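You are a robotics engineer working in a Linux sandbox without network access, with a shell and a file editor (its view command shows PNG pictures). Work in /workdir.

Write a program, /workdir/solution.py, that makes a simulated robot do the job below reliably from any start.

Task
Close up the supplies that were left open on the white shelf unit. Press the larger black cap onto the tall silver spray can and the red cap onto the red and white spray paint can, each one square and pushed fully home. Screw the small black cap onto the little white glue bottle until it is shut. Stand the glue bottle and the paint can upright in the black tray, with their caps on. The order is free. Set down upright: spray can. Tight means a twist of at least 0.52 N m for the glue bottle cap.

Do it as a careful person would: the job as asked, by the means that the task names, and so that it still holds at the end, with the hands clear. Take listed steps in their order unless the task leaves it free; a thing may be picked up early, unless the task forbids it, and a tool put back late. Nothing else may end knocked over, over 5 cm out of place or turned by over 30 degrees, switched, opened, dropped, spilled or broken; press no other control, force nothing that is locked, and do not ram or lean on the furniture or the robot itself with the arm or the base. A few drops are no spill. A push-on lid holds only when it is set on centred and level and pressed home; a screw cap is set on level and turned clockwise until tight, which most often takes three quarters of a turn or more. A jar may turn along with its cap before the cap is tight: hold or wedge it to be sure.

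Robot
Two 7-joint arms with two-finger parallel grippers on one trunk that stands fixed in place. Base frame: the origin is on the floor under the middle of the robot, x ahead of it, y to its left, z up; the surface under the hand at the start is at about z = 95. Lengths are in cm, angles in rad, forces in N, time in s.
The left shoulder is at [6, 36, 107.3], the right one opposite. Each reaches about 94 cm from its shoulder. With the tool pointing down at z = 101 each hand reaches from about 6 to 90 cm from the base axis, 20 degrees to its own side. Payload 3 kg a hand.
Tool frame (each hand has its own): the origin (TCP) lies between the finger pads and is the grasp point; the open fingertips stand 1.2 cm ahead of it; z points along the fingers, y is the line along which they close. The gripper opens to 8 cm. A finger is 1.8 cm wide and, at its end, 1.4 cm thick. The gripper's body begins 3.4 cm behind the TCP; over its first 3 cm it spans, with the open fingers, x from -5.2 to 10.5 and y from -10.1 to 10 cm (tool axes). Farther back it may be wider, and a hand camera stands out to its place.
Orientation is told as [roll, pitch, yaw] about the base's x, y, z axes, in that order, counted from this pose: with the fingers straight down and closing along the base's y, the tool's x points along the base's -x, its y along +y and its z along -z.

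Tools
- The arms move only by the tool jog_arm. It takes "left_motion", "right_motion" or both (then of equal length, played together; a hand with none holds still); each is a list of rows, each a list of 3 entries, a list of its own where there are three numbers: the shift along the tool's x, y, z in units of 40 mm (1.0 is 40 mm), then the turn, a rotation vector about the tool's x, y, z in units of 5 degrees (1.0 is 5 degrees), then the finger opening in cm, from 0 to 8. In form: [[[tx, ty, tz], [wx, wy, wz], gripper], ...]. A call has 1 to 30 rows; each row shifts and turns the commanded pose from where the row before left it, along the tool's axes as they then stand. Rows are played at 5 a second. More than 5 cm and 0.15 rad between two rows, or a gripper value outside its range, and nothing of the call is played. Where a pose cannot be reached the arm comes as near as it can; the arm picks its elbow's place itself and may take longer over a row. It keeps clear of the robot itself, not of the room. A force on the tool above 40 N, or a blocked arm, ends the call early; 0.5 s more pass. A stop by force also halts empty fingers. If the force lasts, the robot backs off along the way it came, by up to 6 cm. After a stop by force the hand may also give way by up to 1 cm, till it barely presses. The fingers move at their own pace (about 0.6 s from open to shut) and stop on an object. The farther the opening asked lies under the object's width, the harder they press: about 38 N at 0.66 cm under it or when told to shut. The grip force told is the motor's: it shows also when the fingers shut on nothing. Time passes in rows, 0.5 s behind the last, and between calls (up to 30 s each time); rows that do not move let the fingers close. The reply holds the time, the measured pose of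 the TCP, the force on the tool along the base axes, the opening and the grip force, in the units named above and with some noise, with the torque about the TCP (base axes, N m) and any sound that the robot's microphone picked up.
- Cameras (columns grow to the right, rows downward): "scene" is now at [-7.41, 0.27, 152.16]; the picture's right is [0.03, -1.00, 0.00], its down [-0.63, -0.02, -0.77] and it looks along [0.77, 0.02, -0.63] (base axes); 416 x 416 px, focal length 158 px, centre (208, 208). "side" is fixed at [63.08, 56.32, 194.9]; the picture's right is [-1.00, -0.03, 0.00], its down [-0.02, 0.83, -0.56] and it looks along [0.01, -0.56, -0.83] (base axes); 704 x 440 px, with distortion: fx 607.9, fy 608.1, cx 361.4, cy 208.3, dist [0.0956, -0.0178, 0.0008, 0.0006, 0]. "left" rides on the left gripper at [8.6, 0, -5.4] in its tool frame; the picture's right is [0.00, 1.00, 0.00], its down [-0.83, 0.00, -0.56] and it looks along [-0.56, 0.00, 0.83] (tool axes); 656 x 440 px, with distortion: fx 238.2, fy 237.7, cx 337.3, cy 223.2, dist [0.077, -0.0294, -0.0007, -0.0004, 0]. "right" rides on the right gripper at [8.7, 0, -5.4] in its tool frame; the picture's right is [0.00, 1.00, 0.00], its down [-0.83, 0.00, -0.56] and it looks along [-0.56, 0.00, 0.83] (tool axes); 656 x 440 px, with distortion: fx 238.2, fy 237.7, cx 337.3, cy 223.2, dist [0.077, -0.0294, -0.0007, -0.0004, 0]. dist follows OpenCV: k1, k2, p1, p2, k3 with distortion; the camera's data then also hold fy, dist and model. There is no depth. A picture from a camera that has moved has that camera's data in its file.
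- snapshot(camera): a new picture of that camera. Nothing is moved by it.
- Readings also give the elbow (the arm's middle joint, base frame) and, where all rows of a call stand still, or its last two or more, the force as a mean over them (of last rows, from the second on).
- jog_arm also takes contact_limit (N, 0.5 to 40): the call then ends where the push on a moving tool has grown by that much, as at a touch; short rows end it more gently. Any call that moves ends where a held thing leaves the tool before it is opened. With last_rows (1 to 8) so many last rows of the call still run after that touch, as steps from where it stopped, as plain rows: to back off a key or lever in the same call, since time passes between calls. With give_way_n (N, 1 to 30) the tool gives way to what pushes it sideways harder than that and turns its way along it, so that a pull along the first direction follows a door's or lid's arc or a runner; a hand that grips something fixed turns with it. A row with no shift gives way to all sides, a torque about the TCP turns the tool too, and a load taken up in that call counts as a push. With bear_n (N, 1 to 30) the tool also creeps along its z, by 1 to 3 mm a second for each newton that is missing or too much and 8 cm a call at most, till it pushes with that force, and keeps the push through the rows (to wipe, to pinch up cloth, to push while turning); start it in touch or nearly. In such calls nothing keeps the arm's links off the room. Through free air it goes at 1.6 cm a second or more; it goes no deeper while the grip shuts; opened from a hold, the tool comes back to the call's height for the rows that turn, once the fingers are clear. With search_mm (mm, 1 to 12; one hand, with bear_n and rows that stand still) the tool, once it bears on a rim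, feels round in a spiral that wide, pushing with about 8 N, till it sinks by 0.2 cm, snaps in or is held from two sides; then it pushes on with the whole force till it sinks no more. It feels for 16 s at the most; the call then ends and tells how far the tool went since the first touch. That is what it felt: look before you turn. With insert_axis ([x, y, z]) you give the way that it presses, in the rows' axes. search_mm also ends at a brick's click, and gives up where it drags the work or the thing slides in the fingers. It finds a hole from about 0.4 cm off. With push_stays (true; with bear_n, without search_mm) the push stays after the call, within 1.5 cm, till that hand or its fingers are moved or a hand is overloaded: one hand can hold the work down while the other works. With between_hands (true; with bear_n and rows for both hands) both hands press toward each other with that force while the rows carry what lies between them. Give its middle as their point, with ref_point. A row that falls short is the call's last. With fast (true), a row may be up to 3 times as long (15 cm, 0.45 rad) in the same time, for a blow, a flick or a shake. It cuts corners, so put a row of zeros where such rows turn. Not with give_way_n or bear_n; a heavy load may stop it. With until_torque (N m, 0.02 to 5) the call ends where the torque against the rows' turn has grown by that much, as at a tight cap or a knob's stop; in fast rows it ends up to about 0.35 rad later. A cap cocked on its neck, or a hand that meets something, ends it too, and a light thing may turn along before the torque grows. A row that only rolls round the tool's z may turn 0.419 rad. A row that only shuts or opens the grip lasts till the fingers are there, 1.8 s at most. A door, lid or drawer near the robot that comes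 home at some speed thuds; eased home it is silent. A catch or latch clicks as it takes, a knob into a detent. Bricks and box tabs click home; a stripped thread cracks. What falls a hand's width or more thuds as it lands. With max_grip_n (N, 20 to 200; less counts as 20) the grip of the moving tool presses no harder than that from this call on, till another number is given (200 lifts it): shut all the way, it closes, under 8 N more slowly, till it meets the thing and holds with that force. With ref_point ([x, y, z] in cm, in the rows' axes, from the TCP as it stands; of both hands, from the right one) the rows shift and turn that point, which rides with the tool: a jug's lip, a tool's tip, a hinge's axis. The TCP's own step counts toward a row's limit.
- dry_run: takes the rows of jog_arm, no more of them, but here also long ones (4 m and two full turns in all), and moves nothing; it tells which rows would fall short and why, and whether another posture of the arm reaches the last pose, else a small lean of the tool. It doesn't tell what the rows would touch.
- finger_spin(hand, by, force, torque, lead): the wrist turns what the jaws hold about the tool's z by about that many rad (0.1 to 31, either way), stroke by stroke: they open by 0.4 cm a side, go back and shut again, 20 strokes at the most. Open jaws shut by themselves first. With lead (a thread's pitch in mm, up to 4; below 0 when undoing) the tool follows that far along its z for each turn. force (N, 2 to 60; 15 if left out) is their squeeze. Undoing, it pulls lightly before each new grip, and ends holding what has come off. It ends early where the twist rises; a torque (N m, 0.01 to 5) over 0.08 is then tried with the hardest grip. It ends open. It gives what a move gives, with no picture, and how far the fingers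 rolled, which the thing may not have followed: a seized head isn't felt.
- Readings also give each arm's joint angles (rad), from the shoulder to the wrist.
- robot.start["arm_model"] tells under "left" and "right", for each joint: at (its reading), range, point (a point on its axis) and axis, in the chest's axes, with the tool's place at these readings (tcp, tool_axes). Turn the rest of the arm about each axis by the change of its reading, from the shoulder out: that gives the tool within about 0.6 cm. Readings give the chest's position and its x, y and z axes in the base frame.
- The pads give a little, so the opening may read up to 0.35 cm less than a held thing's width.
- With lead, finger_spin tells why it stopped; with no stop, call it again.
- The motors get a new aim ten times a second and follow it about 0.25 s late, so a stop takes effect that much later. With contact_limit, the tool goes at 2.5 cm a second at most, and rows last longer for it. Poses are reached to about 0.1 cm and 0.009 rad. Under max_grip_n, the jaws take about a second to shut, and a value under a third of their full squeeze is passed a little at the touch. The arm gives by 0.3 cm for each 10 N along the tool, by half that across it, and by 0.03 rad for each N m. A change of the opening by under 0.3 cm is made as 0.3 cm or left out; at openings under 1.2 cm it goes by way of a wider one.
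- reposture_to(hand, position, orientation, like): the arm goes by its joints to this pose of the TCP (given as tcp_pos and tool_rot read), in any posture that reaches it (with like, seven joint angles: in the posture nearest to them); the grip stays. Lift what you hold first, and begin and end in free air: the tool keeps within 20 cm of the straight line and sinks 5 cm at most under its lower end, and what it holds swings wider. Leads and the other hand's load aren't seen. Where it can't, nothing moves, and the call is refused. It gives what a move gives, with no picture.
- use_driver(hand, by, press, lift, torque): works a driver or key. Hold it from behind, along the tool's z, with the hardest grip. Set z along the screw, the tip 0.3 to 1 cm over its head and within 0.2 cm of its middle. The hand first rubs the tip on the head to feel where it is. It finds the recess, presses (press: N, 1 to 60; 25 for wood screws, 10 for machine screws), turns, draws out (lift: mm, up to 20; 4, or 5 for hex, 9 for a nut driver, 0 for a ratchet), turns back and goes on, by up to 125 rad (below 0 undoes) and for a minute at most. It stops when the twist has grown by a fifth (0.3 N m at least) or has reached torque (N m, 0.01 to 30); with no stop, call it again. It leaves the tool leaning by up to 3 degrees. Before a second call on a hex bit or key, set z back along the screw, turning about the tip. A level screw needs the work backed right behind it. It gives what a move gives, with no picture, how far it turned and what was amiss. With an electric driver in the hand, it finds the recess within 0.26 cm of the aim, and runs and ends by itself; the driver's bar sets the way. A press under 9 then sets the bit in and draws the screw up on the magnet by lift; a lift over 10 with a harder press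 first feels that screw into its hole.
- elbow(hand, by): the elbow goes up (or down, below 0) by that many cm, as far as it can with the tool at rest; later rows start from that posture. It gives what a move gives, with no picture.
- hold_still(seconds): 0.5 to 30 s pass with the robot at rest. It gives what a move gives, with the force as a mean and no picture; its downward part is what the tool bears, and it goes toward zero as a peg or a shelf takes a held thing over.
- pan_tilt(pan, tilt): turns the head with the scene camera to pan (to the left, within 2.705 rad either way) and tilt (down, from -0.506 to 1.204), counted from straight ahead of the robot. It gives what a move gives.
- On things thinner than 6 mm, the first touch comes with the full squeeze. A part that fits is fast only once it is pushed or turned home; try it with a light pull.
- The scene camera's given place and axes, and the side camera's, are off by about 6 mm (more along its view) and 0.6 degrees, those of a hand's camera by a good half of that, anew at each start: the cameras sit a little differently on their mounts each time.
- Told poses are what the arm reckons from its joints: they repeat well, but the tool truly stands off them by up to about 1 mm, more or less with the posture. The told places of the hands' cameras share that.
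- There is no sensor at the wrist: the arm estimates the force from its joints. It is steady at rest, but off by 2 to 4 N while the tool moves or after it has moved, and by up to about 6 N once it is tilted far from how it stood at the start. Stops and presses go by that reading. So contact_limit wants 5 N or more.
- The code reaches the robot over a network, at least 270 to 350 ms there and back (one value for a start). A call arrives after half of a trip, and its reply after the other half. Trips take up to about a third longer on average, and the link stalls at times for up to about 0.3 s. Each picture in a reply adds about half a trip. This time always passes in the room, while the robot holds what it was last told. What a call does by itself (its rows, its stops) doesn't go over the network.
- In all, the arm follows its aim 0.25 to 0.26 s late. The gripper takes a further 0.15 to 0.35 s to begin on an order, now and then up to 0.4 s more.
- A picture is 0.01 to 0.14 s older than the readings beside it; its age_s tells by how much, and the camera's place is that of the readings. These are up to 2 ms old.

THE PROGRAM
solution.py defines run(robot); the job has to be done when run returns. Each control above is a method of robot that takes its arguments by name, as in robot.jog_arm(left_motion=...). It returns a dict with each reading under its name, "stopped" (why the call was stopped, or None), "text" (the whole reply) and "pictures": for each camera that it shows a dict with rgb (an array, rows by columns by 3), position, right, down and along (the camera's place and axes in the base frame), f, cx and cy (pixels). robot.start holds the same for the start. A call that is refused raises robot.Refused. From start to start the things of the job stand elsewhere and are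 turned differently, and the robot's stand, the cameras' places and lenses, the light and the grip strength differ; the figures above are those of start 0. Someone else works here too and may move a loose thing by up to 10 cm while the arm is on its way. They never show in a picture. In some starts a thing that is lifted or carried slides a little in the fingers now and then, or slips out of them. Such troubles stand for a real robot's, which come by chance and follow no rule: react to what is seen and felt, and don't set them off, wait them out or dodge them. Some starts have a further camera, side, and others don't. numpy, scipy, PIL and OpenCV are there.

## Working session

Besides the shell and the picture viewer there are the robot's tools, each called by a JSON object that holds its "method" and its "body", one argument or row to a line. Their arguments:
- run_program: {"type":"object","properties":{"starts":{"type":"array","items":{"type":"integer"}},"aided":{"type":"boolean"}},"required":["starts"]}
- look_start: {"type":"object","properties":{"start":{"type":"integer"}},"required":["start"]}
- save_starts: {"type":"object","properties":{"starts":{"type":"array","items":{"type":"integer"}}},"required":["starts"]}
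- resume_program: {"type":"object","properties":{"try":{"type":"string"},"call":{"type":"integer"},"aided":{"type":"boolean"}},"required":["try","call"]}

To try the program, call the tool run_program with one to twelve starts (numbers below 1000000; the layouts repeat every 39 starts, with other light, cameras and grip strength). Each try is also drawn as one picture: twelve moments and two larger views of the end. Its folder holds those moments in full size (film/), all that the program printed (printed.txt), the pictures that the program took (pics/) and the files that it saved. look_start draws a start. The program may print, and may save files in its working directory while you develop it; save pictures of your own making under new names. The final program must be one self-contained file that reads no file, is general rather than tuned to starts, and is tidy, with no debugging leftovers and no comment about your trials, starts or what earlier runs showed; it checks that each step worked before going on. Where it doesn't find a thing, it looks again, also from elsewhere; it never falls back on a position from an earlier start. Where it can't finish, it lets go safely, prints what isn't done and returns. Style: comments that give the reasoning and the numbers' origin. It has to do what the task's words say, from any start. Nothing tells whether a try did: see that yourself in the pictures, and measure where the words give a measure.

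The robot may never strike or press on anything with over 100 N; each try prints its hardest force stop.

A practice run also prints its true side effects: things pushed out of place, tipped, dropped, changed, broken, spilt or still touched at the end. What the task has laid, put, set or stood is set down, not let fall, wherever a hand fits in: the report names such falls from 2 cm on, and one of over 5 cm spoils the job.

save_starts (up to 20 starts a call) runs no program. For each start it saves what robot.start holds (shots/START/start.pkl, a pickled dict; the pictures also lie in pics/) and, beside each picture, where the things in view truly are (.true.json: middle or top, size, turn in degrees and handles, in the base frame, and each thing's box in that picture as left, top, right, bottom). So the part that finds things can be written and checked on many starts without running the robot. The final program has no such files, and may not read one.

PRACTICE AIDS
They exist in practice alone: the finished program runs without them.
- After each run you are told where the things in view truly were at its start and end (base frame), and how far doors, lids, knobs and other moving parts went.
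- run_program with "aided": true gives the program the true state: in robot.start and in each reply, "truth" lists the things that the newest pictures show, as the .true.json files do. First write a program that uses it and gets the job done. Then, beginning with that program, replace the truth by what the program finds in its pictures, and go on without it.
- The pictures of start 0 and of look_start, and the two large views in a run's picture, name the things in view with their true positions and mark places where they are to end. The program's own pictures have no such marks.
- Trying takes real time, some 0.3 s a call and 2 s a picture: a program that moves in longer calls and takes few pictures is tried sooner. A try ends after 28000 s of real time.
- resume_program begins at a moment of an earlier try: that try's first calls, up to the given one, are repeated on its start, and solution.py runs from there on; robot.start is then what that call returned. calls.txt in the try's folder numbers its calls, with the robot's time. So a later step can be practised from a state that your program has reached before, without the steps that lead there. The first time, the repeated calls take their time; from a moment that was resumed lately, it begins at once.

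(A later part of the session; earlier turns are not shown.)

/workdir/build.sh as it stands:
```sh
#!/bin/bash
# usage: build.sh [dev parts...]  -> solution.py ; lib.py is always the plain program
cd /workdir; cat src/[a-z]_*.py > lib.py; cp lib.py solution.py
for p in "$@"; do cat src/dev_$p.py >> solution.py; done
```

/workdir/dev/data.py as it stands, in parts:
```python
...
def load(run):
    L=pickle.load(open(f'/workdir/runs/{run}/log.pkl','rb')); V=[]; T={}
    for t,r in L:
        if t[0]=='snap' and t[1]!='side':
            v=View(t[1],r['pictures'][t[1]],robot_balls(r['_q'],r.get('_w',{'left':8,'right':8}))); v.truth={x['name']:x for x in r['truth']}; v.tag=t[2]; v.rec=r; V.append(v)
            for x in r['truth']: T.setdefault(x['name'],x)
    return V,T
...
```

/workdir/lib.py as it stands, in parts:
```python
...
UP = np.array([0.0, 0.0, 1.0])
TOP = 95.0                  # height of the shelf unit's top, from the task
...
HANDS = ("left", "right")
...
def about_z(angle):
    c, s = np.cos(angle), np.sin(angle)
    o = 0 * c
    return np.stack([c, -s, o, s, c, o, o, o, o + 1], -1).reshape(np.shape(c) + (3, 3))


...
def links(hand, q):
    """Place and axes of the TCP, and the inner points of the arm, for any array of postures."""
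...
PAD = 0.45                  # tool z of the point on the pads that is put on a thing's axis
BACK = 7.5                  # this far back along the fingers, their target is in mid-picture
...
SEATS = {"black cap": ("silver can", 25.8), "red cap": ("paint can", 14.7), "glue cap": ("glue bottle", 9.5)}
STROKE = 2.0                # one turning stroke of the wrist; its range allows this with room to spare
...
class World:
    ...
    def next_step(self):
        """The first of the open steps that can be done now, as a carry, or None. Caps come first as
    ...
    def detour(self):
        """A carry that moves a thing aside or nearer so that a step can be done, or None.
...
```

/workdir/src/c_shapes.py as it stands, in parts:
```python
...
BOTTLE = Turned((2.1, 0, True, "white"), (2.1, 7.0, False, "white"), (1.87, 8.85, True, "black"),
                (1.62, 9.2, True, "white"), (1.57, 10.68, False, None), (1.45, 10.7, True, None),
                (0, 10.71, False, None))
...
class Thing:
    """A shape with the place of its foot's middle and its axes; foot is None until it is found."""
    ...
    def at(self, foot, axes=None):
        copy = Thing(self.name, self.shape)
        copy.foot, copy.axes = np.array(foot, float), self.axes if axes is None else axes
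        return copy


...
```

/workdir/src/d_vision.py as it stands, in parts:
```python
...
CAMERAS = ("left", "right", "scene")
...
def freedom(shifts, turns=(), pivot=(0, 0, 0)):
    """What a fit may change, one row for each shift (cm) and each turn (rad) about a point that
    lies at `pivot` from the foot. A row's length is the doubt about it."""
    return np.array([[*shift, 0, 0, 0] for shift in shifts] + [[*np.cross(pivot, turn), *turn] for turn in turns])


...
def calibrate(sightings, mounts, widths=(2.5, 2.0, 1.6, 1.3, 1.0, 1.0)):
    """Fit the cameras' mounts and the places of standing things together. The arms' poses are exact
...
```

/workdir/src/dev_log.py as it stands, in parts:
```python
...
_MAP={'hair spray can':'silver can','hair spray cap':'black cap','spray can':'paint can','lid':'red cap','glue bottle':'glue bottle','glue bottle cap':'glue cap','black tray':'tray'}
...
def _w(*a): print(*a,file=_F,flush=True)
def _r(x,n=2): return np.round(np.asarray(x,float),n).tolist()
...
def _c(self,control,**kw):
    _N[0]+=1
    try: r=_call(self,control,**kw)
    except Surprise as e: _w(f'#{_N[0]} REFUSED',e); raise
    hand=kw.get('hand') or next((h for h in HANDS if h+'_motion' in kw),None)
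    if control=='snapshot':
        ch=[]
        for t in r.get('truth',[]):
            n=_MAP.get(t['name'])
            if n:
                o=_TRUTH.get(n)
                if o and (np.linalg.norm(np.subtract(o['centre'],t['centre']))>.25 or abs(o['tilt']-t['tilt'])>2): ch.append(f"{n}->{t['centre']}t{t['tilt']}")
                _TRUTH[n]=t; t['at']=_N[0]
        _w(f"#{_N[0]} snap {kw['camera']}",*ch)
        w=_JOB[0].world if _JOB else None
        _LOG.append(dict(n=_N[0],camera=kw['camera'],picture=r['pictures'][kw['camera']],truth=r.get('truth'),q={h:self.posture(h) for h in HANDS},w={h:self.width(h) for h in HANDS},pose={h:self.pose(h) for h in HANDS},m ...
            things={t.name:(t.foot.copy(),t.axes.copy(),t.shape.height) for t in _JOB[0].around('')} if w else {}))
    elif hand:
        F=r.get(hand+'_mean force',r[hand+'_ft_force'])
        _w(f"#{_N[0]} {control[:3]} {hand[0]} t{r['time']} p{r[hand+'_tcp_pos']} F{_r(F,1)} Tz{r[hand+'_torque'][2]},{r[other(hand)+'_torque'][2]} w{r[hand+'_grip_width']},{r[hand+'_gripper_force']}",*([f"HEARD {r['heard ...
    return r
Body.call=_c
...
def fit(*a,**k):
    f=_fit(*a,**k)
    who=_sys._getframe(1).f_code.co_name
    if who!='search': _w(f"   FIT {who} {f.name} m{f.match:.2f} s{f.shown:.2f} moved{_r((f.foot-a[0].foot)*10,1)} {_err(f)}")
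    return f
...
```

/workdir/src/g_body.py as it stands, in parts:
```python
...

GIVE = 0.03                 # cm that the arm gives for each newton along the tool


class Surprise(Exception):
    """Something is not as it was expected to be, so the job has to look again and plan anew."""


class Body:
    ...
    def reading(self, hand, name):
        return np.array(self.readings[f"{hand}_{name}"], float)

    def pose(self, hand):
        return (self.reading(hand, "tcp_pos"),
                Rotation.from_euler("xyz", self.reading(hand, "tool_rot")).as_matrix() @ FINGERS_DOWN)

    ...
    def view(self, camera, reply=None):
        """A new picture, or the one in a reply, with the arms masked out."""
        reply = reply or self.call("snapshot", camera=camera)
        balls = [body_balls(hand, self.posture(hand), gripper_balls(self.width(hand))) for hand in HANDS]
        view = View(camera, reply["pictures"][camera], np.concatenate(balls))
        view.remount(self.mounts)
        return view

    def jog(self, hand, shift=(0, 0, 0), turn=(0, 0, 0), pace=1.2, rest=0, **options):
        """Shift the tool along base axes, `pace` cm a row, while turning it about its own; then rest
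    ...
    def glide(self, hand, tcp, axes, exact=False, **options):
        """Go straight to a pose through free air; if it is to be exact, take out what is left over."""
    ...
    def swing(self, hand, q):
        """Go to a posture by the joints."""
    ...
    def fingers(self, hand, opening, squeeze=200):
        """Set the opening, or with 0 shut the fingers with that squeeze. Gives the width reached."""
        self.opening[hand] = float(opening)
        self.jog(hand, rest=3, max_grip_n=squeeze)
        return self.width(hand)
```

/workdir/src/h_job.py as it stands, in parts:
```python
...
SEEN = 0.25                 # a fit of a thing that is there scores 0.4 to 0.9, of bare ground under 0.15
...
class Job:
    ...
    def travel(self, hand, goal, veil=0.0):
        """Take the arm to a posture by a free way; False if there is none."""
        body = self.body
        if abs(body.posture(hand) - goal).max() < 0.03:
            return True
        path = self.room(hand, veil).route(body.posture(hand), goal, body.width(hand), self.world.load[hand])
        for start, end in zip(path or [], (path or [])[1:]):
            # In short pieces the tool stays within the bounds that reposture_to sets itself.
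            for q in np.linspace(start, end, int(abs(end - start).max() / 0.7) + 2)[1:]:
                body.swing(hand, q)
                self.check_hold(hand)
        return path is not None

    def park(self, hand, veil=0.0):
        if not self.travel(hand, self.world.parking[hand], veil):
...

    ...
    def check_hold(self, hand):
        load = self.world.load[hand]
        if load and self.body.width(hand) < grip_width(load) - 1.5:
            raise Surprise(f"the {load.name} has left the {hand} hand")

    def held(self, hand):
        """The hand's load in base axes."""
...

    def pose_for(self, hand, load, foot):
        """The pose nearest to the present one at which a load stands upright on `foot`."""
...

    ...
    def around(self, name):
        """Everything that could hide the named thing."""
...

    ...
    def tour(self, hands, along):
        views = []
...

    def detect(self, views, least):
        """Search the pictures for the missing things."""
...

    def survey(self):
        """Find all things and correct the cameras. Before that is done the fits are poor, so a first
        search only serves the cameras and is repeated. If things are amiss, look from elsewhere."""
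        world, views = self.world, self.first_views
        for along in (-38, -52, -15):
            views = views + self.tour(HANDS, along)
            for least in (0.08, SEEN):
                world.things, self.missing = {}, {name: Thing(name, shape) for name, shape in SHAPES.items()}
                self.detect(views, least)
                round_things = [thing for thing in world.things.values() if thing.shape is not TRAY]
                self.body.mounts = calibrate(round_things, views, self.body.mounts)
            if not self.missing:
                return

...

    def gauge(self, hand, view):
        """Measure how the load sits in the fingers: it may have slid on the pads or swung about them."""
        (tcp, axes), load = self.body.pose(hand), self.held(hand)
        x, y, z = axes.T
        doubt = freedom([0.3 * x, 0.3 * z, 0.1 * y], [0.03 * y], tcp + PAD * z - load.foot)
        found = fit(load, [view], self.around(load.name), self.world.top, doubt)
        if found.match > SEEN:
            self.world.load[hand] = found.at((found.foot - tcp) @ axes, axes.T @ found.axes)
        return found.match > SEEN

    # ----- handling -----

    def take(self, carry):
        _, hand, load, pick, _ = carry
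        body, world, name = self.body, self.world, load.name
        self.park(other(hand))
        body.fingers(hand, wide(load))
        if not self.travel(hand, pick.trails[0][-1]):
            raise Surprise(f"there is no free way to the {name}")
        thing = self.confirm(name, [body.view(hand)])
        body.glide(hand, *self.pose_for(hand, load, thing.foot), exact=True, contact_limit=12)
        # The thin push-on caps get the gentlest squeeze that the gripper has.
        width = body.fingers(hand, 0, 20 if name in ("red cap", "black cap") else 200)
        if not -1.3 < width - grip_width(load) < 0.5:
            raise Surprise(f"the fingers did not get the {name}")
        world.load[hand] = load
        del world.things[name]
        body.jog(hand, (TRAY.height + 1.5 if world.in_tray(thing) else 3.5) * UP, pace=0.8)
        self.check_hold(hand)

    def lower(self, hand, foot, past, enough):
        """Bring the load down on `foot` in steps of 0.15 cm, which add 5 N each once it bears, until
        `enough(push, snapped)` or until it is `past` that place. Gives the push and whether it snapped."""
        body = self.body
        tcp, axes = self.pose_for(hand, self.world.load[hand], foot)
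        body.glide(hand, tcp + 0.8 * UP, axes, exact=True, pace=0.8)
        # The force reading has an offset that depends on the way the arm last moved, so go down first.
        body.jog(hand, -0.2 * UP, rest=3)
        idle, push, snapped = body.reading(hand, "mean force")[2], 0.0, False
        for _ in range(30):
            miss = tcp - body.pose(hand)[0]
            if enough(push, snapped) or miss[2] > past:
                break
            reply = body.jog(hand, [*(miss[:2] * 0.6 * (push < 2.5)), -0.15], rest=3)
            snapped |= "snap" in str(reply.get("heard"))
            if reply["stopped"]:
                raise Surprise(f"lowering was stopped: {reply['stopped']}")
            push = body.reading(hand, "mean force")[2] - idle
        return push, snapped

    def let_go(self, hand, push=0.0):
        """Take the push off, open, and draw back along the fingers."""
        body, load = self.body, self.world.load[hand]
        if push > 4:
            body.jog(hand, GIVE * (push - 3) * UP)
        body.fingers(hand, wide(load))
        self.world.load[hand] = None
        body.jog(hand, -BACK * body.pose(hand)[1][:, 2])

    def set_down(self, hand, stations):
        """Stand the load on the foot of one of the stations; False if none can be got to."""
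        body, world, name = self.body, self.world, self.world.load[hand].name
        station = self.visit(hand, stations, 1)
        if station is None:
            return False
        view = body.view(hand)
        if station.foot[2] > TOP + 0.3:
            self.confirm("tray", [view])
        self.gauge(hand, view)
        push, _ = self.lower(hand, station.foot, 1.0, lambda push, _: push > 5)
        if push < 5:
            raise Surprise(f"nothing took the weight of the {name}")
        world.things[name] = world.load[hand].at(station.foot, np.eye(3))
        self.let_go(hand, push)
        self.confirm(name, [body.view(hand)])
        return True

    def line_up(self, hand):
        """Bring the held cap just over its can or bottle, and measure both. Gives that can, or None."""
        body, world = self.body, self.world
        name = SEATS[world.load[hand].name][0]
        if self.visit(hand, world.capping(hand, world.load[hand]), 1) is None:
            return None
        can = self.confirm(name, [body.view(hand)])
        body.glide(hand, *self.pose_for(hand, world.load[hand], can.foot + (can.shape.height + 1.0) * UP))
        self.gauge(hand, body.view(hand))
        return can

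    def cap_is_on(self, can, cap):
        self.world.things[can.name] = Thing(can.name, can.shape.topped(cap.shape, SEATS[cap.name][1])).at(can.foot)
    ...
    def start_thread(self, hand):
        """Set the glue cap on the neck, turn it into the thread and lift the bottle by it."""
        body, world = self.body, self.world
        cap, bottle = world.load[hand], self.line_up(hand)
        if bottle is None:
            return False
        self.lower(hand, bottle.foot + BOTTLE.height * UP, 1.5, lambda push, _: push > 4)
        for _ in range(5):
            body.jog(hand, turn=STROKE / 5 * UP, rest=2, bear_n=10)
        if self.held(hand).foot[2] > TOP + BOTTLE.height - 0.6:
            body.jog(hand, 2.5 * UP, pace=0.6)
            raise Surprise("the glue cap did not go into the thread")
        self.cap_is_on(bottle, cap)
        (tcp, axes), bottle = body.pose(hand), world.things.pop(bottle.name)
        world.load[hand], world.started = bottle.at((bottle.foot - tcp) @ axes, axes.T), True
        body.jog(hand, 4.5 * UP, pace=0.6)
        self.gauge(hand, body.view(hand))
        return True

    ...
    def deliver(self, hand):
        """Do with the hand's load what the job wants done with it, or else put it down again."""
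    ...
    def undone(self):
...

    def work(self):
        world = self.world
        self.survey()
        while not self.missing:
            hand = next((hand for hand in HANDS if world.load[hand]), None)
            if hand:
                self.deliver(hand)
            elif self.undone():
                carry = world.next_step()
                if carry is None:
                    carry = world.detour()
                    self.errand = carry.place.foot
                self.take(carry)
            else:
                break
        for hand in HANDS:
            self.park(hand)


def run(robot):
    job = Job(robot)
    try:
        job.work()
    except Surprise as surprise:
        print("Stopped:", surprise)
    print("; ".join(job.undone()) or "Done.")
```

```bash
cd /workdir && python3 - <<'E'
p='/workdir/src/h_job.py'; s=open(p).read()
def sub(a,b):
    global s
    assert a in s,a
    s=s.replace(a,b,1)
def between(a,b,new):
    global s
    i=s.index(a); j=s.index(b,i); s=s[:i]+new+s[j:]
between("        for start, end in zip(path or []","        return path is not None","""        for start, end in zip(path or [], (path or [])[1:]):
            for q in pieces(hand, start, end):
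                body.swing(hand, q)
                self.check_hold(hand)
""")
sub("""                self.body.mounts = calibrate(round_things, views, self.body.mounts)
""","""                self.body.mounts = calibrate([(view, thing, self.around(thing.name)) for view in views
                                              for thing in round_things], self.body.mounts)
""")
between("    def gauge(","    # ----- handling","""    def gauge(self, hand, view):
        \"\"\"Measure how the load sits in the fingers: it may have slid on the pads or swung about them.\"\"\"
        (tcp, axes), load = self.body.pose(hand), self.held(hand)
        x, y, z = axes.T
        doubt = freedom([0.3 * x, 0.3 * z, 0.1 * y], [0.03 * y], tcp + PAD * z - load.foot)
        fit(load, [view], self.around(load.name), self.world.top, doubt)
        found = fit(load, [view], self.around(load.name), self.world.top, freedom([0.3 * x, 0.3 * y]), 0.4)
        if found.match > SEEN and load.name in SEATS:
            self.world.load[hand].foot[1] = (found.foot - tcp) @ y
        return found.match > SEEN

    def find_missing(self):
        \"\"\"Look for lost things: first from where the cameras are, then from above with a free hand.\"\"\"
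        free = [hand for hand in HANDS if not self.world.load[hand]]
        views = [self.body.view(camera) for camera in CAMERAS]
        self.detect(views, 0.4)
        for along in (-38, -52, -15):
            if self.missing:
                views += self.tour(free, along)
                self.detect(views, SEEN)

""")
sub("""        body.glide(hand, *self.pose_for(hand, load, thing.foot), exact=True, contact_limit=12)
""","""        body.glide(hand, *self.pose_for(hand, load, thing.foot), contact_limit=12)
        fit(thing, [body.view(hand)], self.around(name), world.top)
""")
sub("""            raise Surprise(f"the fingers did not get the {name}")
        world.load[hand] = load
""","""            body.fingers(hand, 8.0)
            body.jog(hand, -BACK * body.pose(hand)[1][:, 2])
            self.missing[name] = world.things.pop(name)
            raise Surprise(f"the fingers did not get the {name}")
        # The jaws centre what they take; across them it stays where it stood.
        tcp, axes = body.pose(hand)
        world.load[hand] = thing.at((thing.foot - tcp) @ axes * [1, 0, 1], axes.T)
""")
between("    def lower(","    def let_go","""    def lower(self, hand, foot, past, enough):
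        \"\"\"Bring the load down on `foot` in steps of 0.25 cm, which add 4 N each once it bears, until
        `enough(push, snapped)` or until it is `past` that place. Gives the push and whether it snapped.\"\"\"
        body = self.body
        tcp, axes = self.pose_for(hand, self.world.load[hand], foot)
        body.glide(hand, tcp + 1.0 * UP, axes, exact=True, pace=0.8)
        # The force reading has an offset that depends on the way the arm last moved, so go down first.
        body.jog(hand, -0.4 * UP, rest=3)
        idle, push, snapped = body.reading(hand, "mean force")[2], 0.0, False
        for _ in range(20):
            miss = tcp - body.pose(hand)[0]
            if enough(push, snapped) or miss[2] > past:
                break
            # With the cap on its can the jaws may take hold in earnest; gently they slip at 22 N.
            grip = {"max_grip_n": 200} if push > 12 else {}
            reply = body.jog(hand, [*(miss[:2] * 0.6 * (push < 3)), -0.25], rest=2, **grip)
            snapped |= "snap" in str(reply.get("heard"))
            if reply["stopped"]:
                raise Surprise(f"lowering was stopped: {reply['stopped']}")
            push = body.reading(hand, "mean force")[2] - idle
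        return push, snapped

""")
sub("""        self.lower(hand, bottle.foot + BOTTLE.height * UP, 1.5, lambda push, _: push > 4)
        for _ in range(5):
            body.jog(hand, turn=STROKE / 5 * UP, rest=2, bear_n=10)
        if self.held(hand).foot[2] > TOP + BOTTLE.height - 0.6:
            body.jog(hand, 2.5 * UP, pace=0.6)
            raise Surprise("the glue cap did not go into the thread")
""","""        tcp, axes = self.pose_for(hand, world.load[hand], bottle.foot + BOTTLE.height * UP)
        for dab in DABS:
            body.glide(hand, tcp + dab + 0.3 * UP, axes, exact=True, pace=0.6)
            body.jog(hand, -0.75 * UP, pace=0.25)
            if tcp[2] - body.pose(hand)[0][2] > 0.25:
                break
            body.jog(hand, 0.7 * UP)
        else:
            body.jog(hand, 1.5 * UP)
            raise Surprise("the glue cap did not go onto the neck")
        body.jog(hand, rest=3, bear_n=12)
        body.jog(hand, turn=STROKE * UP, rest=2, bear_n=12)
""")
sub("""        self.gauge(hand, body.view(hand))
        return True

    def twist""","""        view = body.view(hand)
        self.gauge(hand, view)
        fit(Thing("glue bottle", BOTTLE).at(bottle.foot), [view], [], world.top)
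        return True

    def twist""")
sub("""TIGHT = ""","""# The glue cap has 0.1 cm of play on the neck. Where it meets the rim instead, these places are tried.
DABS = [about_z(2 * np.pi * k / count) @ [radius, 0, 0] for radius, count in ((0, 1), (0.13, 6), (0.26, 12))
        for k in range(count)]
TIGHT = """)
between("    def work(self):","def run(robot)","""    def advance(self):
        \"\"\"Do the next thing that there is to do; False if there is none, or none that can be done.\"\"\"
        world = self.world
        if self.missing:
            self.find_missing()
        hand = next((hand for hand in HANDS if world.load[hand]), None)
        if self.missing or not (hand or self.undone()):
            return False
        if hand:
            self.deliver(hand)
            return True
        carry, self.errand = world.next_step(), None
        if carry is None:
            carry = world.detour()
            self.errand = carry and carry.place.foot
        if carry:
            self.take(carry)
        return carry is not None

    def work(self):
        self.survey()
        surprises = 0
        while surprises < 4:
            try:
                if not self.advance():
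                    break
            except Surprise as surprise:
                print("Looking again:", surprise)
                surprises += 1
        for hand in HANDS:
            self.park(hand)


""")
sub("""            raise Surprise(f"the {load.name} has left the {hand} hand")""","""            self.world.load[hand], self.missing[load.name] = None, Thing(load.name, load.shape)
            raise Surprise(f"the {load.name} has left the {hand} hand")""")
open(p,'w').write(s)
p='/workdir/src/g_body.py'; s=open(p).read()
sub("GIVE = 0.03                 # cm that the arm gives for each newton along the tool","GIVE = 0.06                 # cm by which the command runs ahead of the tool for each newton of push")
sub('''class Surprise(''','''def pieces(hand, start, end):
    """Cut a straight move of the joints into pieces that reposture_to takes as they are: the tool
    has to keep within 20 cm of the straight line, and may not sink by 5 cm."""
    tcp = links(hand, np.linspace(start, end, 9))["tcp"]
    stray = np.linalg.norm(tcp - np.linspace(tcp[0], tcp[-1], 9), axis=1).max()
    if stray < 12 and min(tcp[0, 2], tcp[-1, 2]) - tcp[:, 2].min() < 2.5 and abs(end - start).max() < 2:
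        return [end]
    middle = (start + end) / 2
    return pieces(hand, start, middle) + pieces(hand, middle, end)


class Surprise(''')
open(p,'w').write(s)
p='/workdir/src/dev_log.py'; s=open(p).read()
between("    if control=='snapshot':","        w=_JOB[0]","""    ch=[]
    for t in r.get('truth',[]):
        n=_MAP.get(t['name'])
        if n:
            o=_TRUTH.get(n); hh=[h for h in HANDS if _JOB and _JOB[0].world.load[h] and (_JOB[0].world.load[h].name==n)]
            if hh:
                p,R=self.pose(hh[0]); t['rel']=(np.array(t['centre'])-p)@R
                if not o or 'rel' not in o or np.linalg.norm(t['rel']-o['rel'])>.17: ch.append(f"<{n} in hand {_r(t['rel'])}t{t['tilt']}>")
                else: t['rel']=o['rel']
            elif o and (np.linalg.norm(np.subtract(o['centre'],t['centre']))>.35 or abs(o['tilt']-t['tilt'])>2) and not (n=='glue cap' and _JOB[0].world.started): ch.append(f"<{n} {o['centre']}->{t['centre']}t{t['tilt']}>")
            _TRUTH[n]=t; t['at']=_N[0]
    if control=='snapshot':
        _w(f"#{_N[0]} snap {kw['camera']}",*ch)
""")
sub("""if r['stopped'] else []))""","""if r['stopped'] else []),*ch)""")
open(p,'w').write(s)
E
./build.sh log && python3 -c "import solution"
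```

```text
(no output)
```

{"method": "run_program", "body": {
  "starts": [22,1,8,32],
  "aided": true
}}

```text
start 22: the program ran to its end; ended at 267 s after 119 calls; force stops 0; side effects: ledge bottle/cap is still touched; picture: runs/015_start22/film.png
truly, at the start (base frame, cm): hair spray can middle [61.6, 26.1, 108.1], turned 99.0 degrees; spray can middle [45.9, 4.5, 103.9], turned 37.0 degrees; glue bottle middle [57.3, -25.2, 100.3], turned 80.0 degrees; black tray middle [73.2, -4.2, 98.5], turned 99.0 degrees; hair spray button middle [61.6, 26.1, 122.5], slid to -0.0 (shut 0.0, open 0.4); hair spray cap middle [49.1, 18.8, 97.2], turned -45.0 degrees; lid middle [34.2, 4.0, 97.6], turned -45.0 degrees
truly, at the end (base frame, cm): hair spray can middle [61.6, 26.1, 108.1], turned 99.0 degrees; spray can middle [45.9, 4.5, 103.9], turned 37.0 degrees; glue bottle middle [44.7, -13.9, 109.8], turned 18.0 degrees; black tray middle [73.2, -4.2, 98.5], turned 99.0 degrees; glue bottle cap middle [44.7, -13.9, 114.9], turned 146.0 degrees; lid middle [45.9, 4.5, 112.3], turned -59.0 degrees; hanging socket bar middle [52.7, 75.3, 124.5], turned -105.0 degrees; delta printer plug middle [49.9, 76.0, 115.9], turned -105.0 degrees; hair spray cap middle [61.6, 26.1, 123.0], turned -76.0 degrees; hair spray button middle [61.6, 26.1, 122.5], slid to -0.0 (shut 0.0, open 0.4)
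truly, parts that move: hair spray button slides from 0 (shut) to 4 (open) mm: -0 at the start, -0 to -0 on the way, -0 at the end
Looking again: reposture_to was refused: it found no way there; nothing moved
Looking again: reposture_to was refused: it found no way there; nothing moved
Looking again: reposture_to was refused: it found no way there; nothing moved
Looking again: reposture_to was refused: it found no way there; nothing moved
Stopped: the right arm has no free way back
the glue cap is not tight; the glue bottle is not in the tray; the paint can is not in the tray

start 1: the program ran to its end; ended at 480 s after 228 calls; force stops 0; side effects: none; picture: runs/015_start1/film.png
truly, at the start (base frame, cm): hair spray can middle [69.3, 20.6, 108.1], turned -149.0 degrees; spray can middle [65.5, -8.2, 103.9], turned -141.0 degrees; glue bottle middle [72.2, -32.0, 100.3], turned -37.0 degrees; black tray middle [86.0, 0.0, 98.5], turned -154.0 degrees
truly, at the end (base frame, cm): hair spray can middle [69.3, 20.8, 108.2], turned -149.0 degrees; spray can middle [87.4, -7.5, 104.3], turned -142.0 degrees; glue bottle middle [84.8, 2.4, 100.7], turned -119.0 degrees; black tray middle [86.0, 0.0, 98.5], turned -154.0 degrees; hanging socket bar middle [52.7, 75.3, 124.5], turned -105.0 degrees; delta printer plug middle [49.9, 76.0, 115.9], turned -105.0 degrees
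truly, parts that move: hair spray button slides from 0 (shut) to 4 (open) mm: -0 at the start, -0 to -0 on the way, -0 at the end; scrap crusher front roller turns from 0 (shut) to 360 (open) degrees: -0 at the start, -0 to -0 on the way, -0 at the end; scrap crusher rear roller turns from 0 (shut) to 360 (open) degrees: -0 at the start, -0 to -0 on the way, -0 at the end
Done.

start 8: the program ran to its end; ended at 246 s after 108 calls; force stops 0; side effects: hair spray/cap tipped; hair spray/cap is still touched; picture: runs/015_start8/film.png
truly, at the start (base frame, cm): hair spray can middle [73.4, 21.6, 108.1], turned 76.0 degrees; spray can middle [46.7, 4.9, 103.9], turned 83.0 degrees; glue bottle middle [58.0, -10.0, 100.3], turned 42.0 degrees; black tray middle [82.9, -4.0, 98.5], turned 93.0 degrees; hair spray button middle [73.4, 21.6, 122.5], slid to -0.0 (shut 0.0, open 0.4); glue bottle cap middle [42.6, -10.1, 95.8], turned -45.0 degrees
truly, at the end (base frame, cm): hair spray can middle [74.3, 21.9, 108.3], turned 76.0 degrees; spray can middle [46.7, 5.0, 103.9], turned 82.0 degrees; glue bottle middle [58.0, -10.0, 100.3], turned 42.0 degrees; black tray middle [82.9, -4.0, 98.5], turned 93.0 degrees; hair spray cap middle [73.7, 21.3, 129.5], turned -126.0 degrees; hair spray button middle [75.3, 22.1, 122.6], slid to -0.0 (shut 0.0, open 0.4); lid middle [46.7, 5.0, 112.3], turned -31.0 degrees
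truly, parts that move: hair spray button slides from 0 (shut) to 4 (open) mm: -0 at the start, -0 to 4 on the way, -0 at the end
Looking again: the left arm did not get through: stopped (left hand): the held thing left the tool; the commanded pose is now the measured one
Looking again: the black cap has left the left hand
Looking again: the black cap did not snap on
Looking again: the black cap did not snap on
Stopped: the left arm has no free way back
the glue cap is not on; the glue cap is not tight; the glue bottle is not in the tray; the paint can is not in the tray

start 32: the program ran to its end; ended at 410 s after 201 calls; force stops 0; side effects: none; picture: runs/015_start32/film.png
truly, at the start (base frame, cm): hair spray can middle [65.1, 24.8, 108.1], turned 127.0 degrees; spray can middle [60.9, 9.8, 103.9], turned 150.0 degrees; glue bottle middle [65.7, -29.8, 100.3], turned 129.0 degrees; black tray middle [79.6, -12.3, 98.5], turned 142.0 degrees; hair spray button middle [65.1, 24.8, 122.5], slid to -0.0 (shut 0.0, open 0.4)
truly, at the end (base frame, cm): hair spray can middle [65.1, 24.8, 108.1], turned 127.0 degrees; spray can middle [78.1, -11.2, 104.3], turned 120.0 degrees; glue bottle middle [76.8, -20.6, 100.7], turned 42.0 degrees; black tray middle [79.6, -12.3, 98.5], turned 142.0 degrees; hanging socket bar middle [52.7, 75.3, 124.5], turned -105.0 degrees; delta printer plug middle [49.9, 76.0, 115.9], turned -105.0 degrees; hair spray cap middle [65.1, 24.8, 123.0], turned -45.0 degrees; hair spray button middle [65.1, 24.8, 122.5], slid to -0.0 (shut 0.0, open 0.4)
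truly, parts that move: hair spray button slides from 0 (shut) to 4 (open) mm: -0 at the start, -0 to -0 on the way, -0 at the end
Done.
```

```bash
cd /workdir; for r in runs/015_*; do echo $r; grep "^real\|SURPRISE\|^== take\|Trace" $r/log.txt; done
```

```text
runs/015_start1
== take red cap right lean-0 cost1.3 to[65.5, -8.3, 109.7]
== take black cap left lean-15 cost1.5 to[69.4, 20.7, 120.8]
== take glue cap right lean-0 cost1.2 to[72.2, -32.1, 104.5]
== take glue bottle left lean-50 cost7.2 to[84.8, 2.4, 95.7]
== take paint can right lean-50 cost5.8 to[87.4, -7.6, 95.7]
real 1188s cpu 88s
runs/015_start22
== take red cap right lean-0 cost1.1 to[45.9, 4.5, 109.7]
== take black cap left lean-0 cost1.5 to[61.7, 26.2, 120.8]
== take glue cap right lean-0 cost1.2 to[57.4, -25.4, 104.5]
!! SURPRISE reposture_to was refused: it found no way there; nothing moved
!! SURPRISE reposture_to was refused: it found no way there; nothing moved
!! SURPRISE reposture_to was refused: it found no way there; nothing moved
!! SURPRISE reposture_to was refused: it found no way there; nothing moved
real 556s cpu 61s
runs/015_start32
== take red cap left lean-0 cost1.4 to[60.9, 9.9, 109.7]
== take black cap left lean-0 cost1.7 to[65.1, 25.0, 120.8]
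== take glue cap right lean-0 cost1.3 to[65.8, -29.9, 104.5]
== take paint can right lean30 cost2.8 to[78.1, -11.1, 95.7]
real 1004s cpu 67s
runs/015_start8
== take red cap left lean-0 cost1.2 to[46.7, 5.0, 109.7]
== take black cap left lean30 cost2.4 to[73.5, 21.7, 120.8]
!! SURPRISE the left arm did not get through: stopped (left hand): the held thing left the tool; the commanded pose is now the measured one
!! SURPRISE the black cap has left the left hand
== take black cap left lean30 cost5.6 to[73.5, 21.7, 120.8]
!! SURPRISE the black cap did not snap on
!! SURPRISE the black cap did not snap on
real 492s cpu 52s
```

```bash
cd /workdir && ls && ls runs | tail -20 && wc -l src/*.py
```

```text
build.sh
cam.py
dev
e.py
ehelp.py
explib.py
kin.py
lib.py
mont.py
pics
runs
shots
snaps.py
solution.py
src
start0
truth.py
v
010_start4
011_start100
011_start101
011_start102
011_start103
011_start104
011_start105
011_start106
011_start107
011_start108
011_start109
011_start110
011_start111
012_start22
013_start22
014_start22
015_start1
015_start22
015_start32
015_start8
   47 src/a_head.py
  122 src/b_arm.py
  178 src/c_shapes.py
  328 src/d_vision.py
   74 src/dev_log.py
   17 src/dev_x1.py
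  198 src/e_plan.py
  197 src/f_world.py
  100 src/g_body.py
  384 src/h_job.py
 1645 total
```

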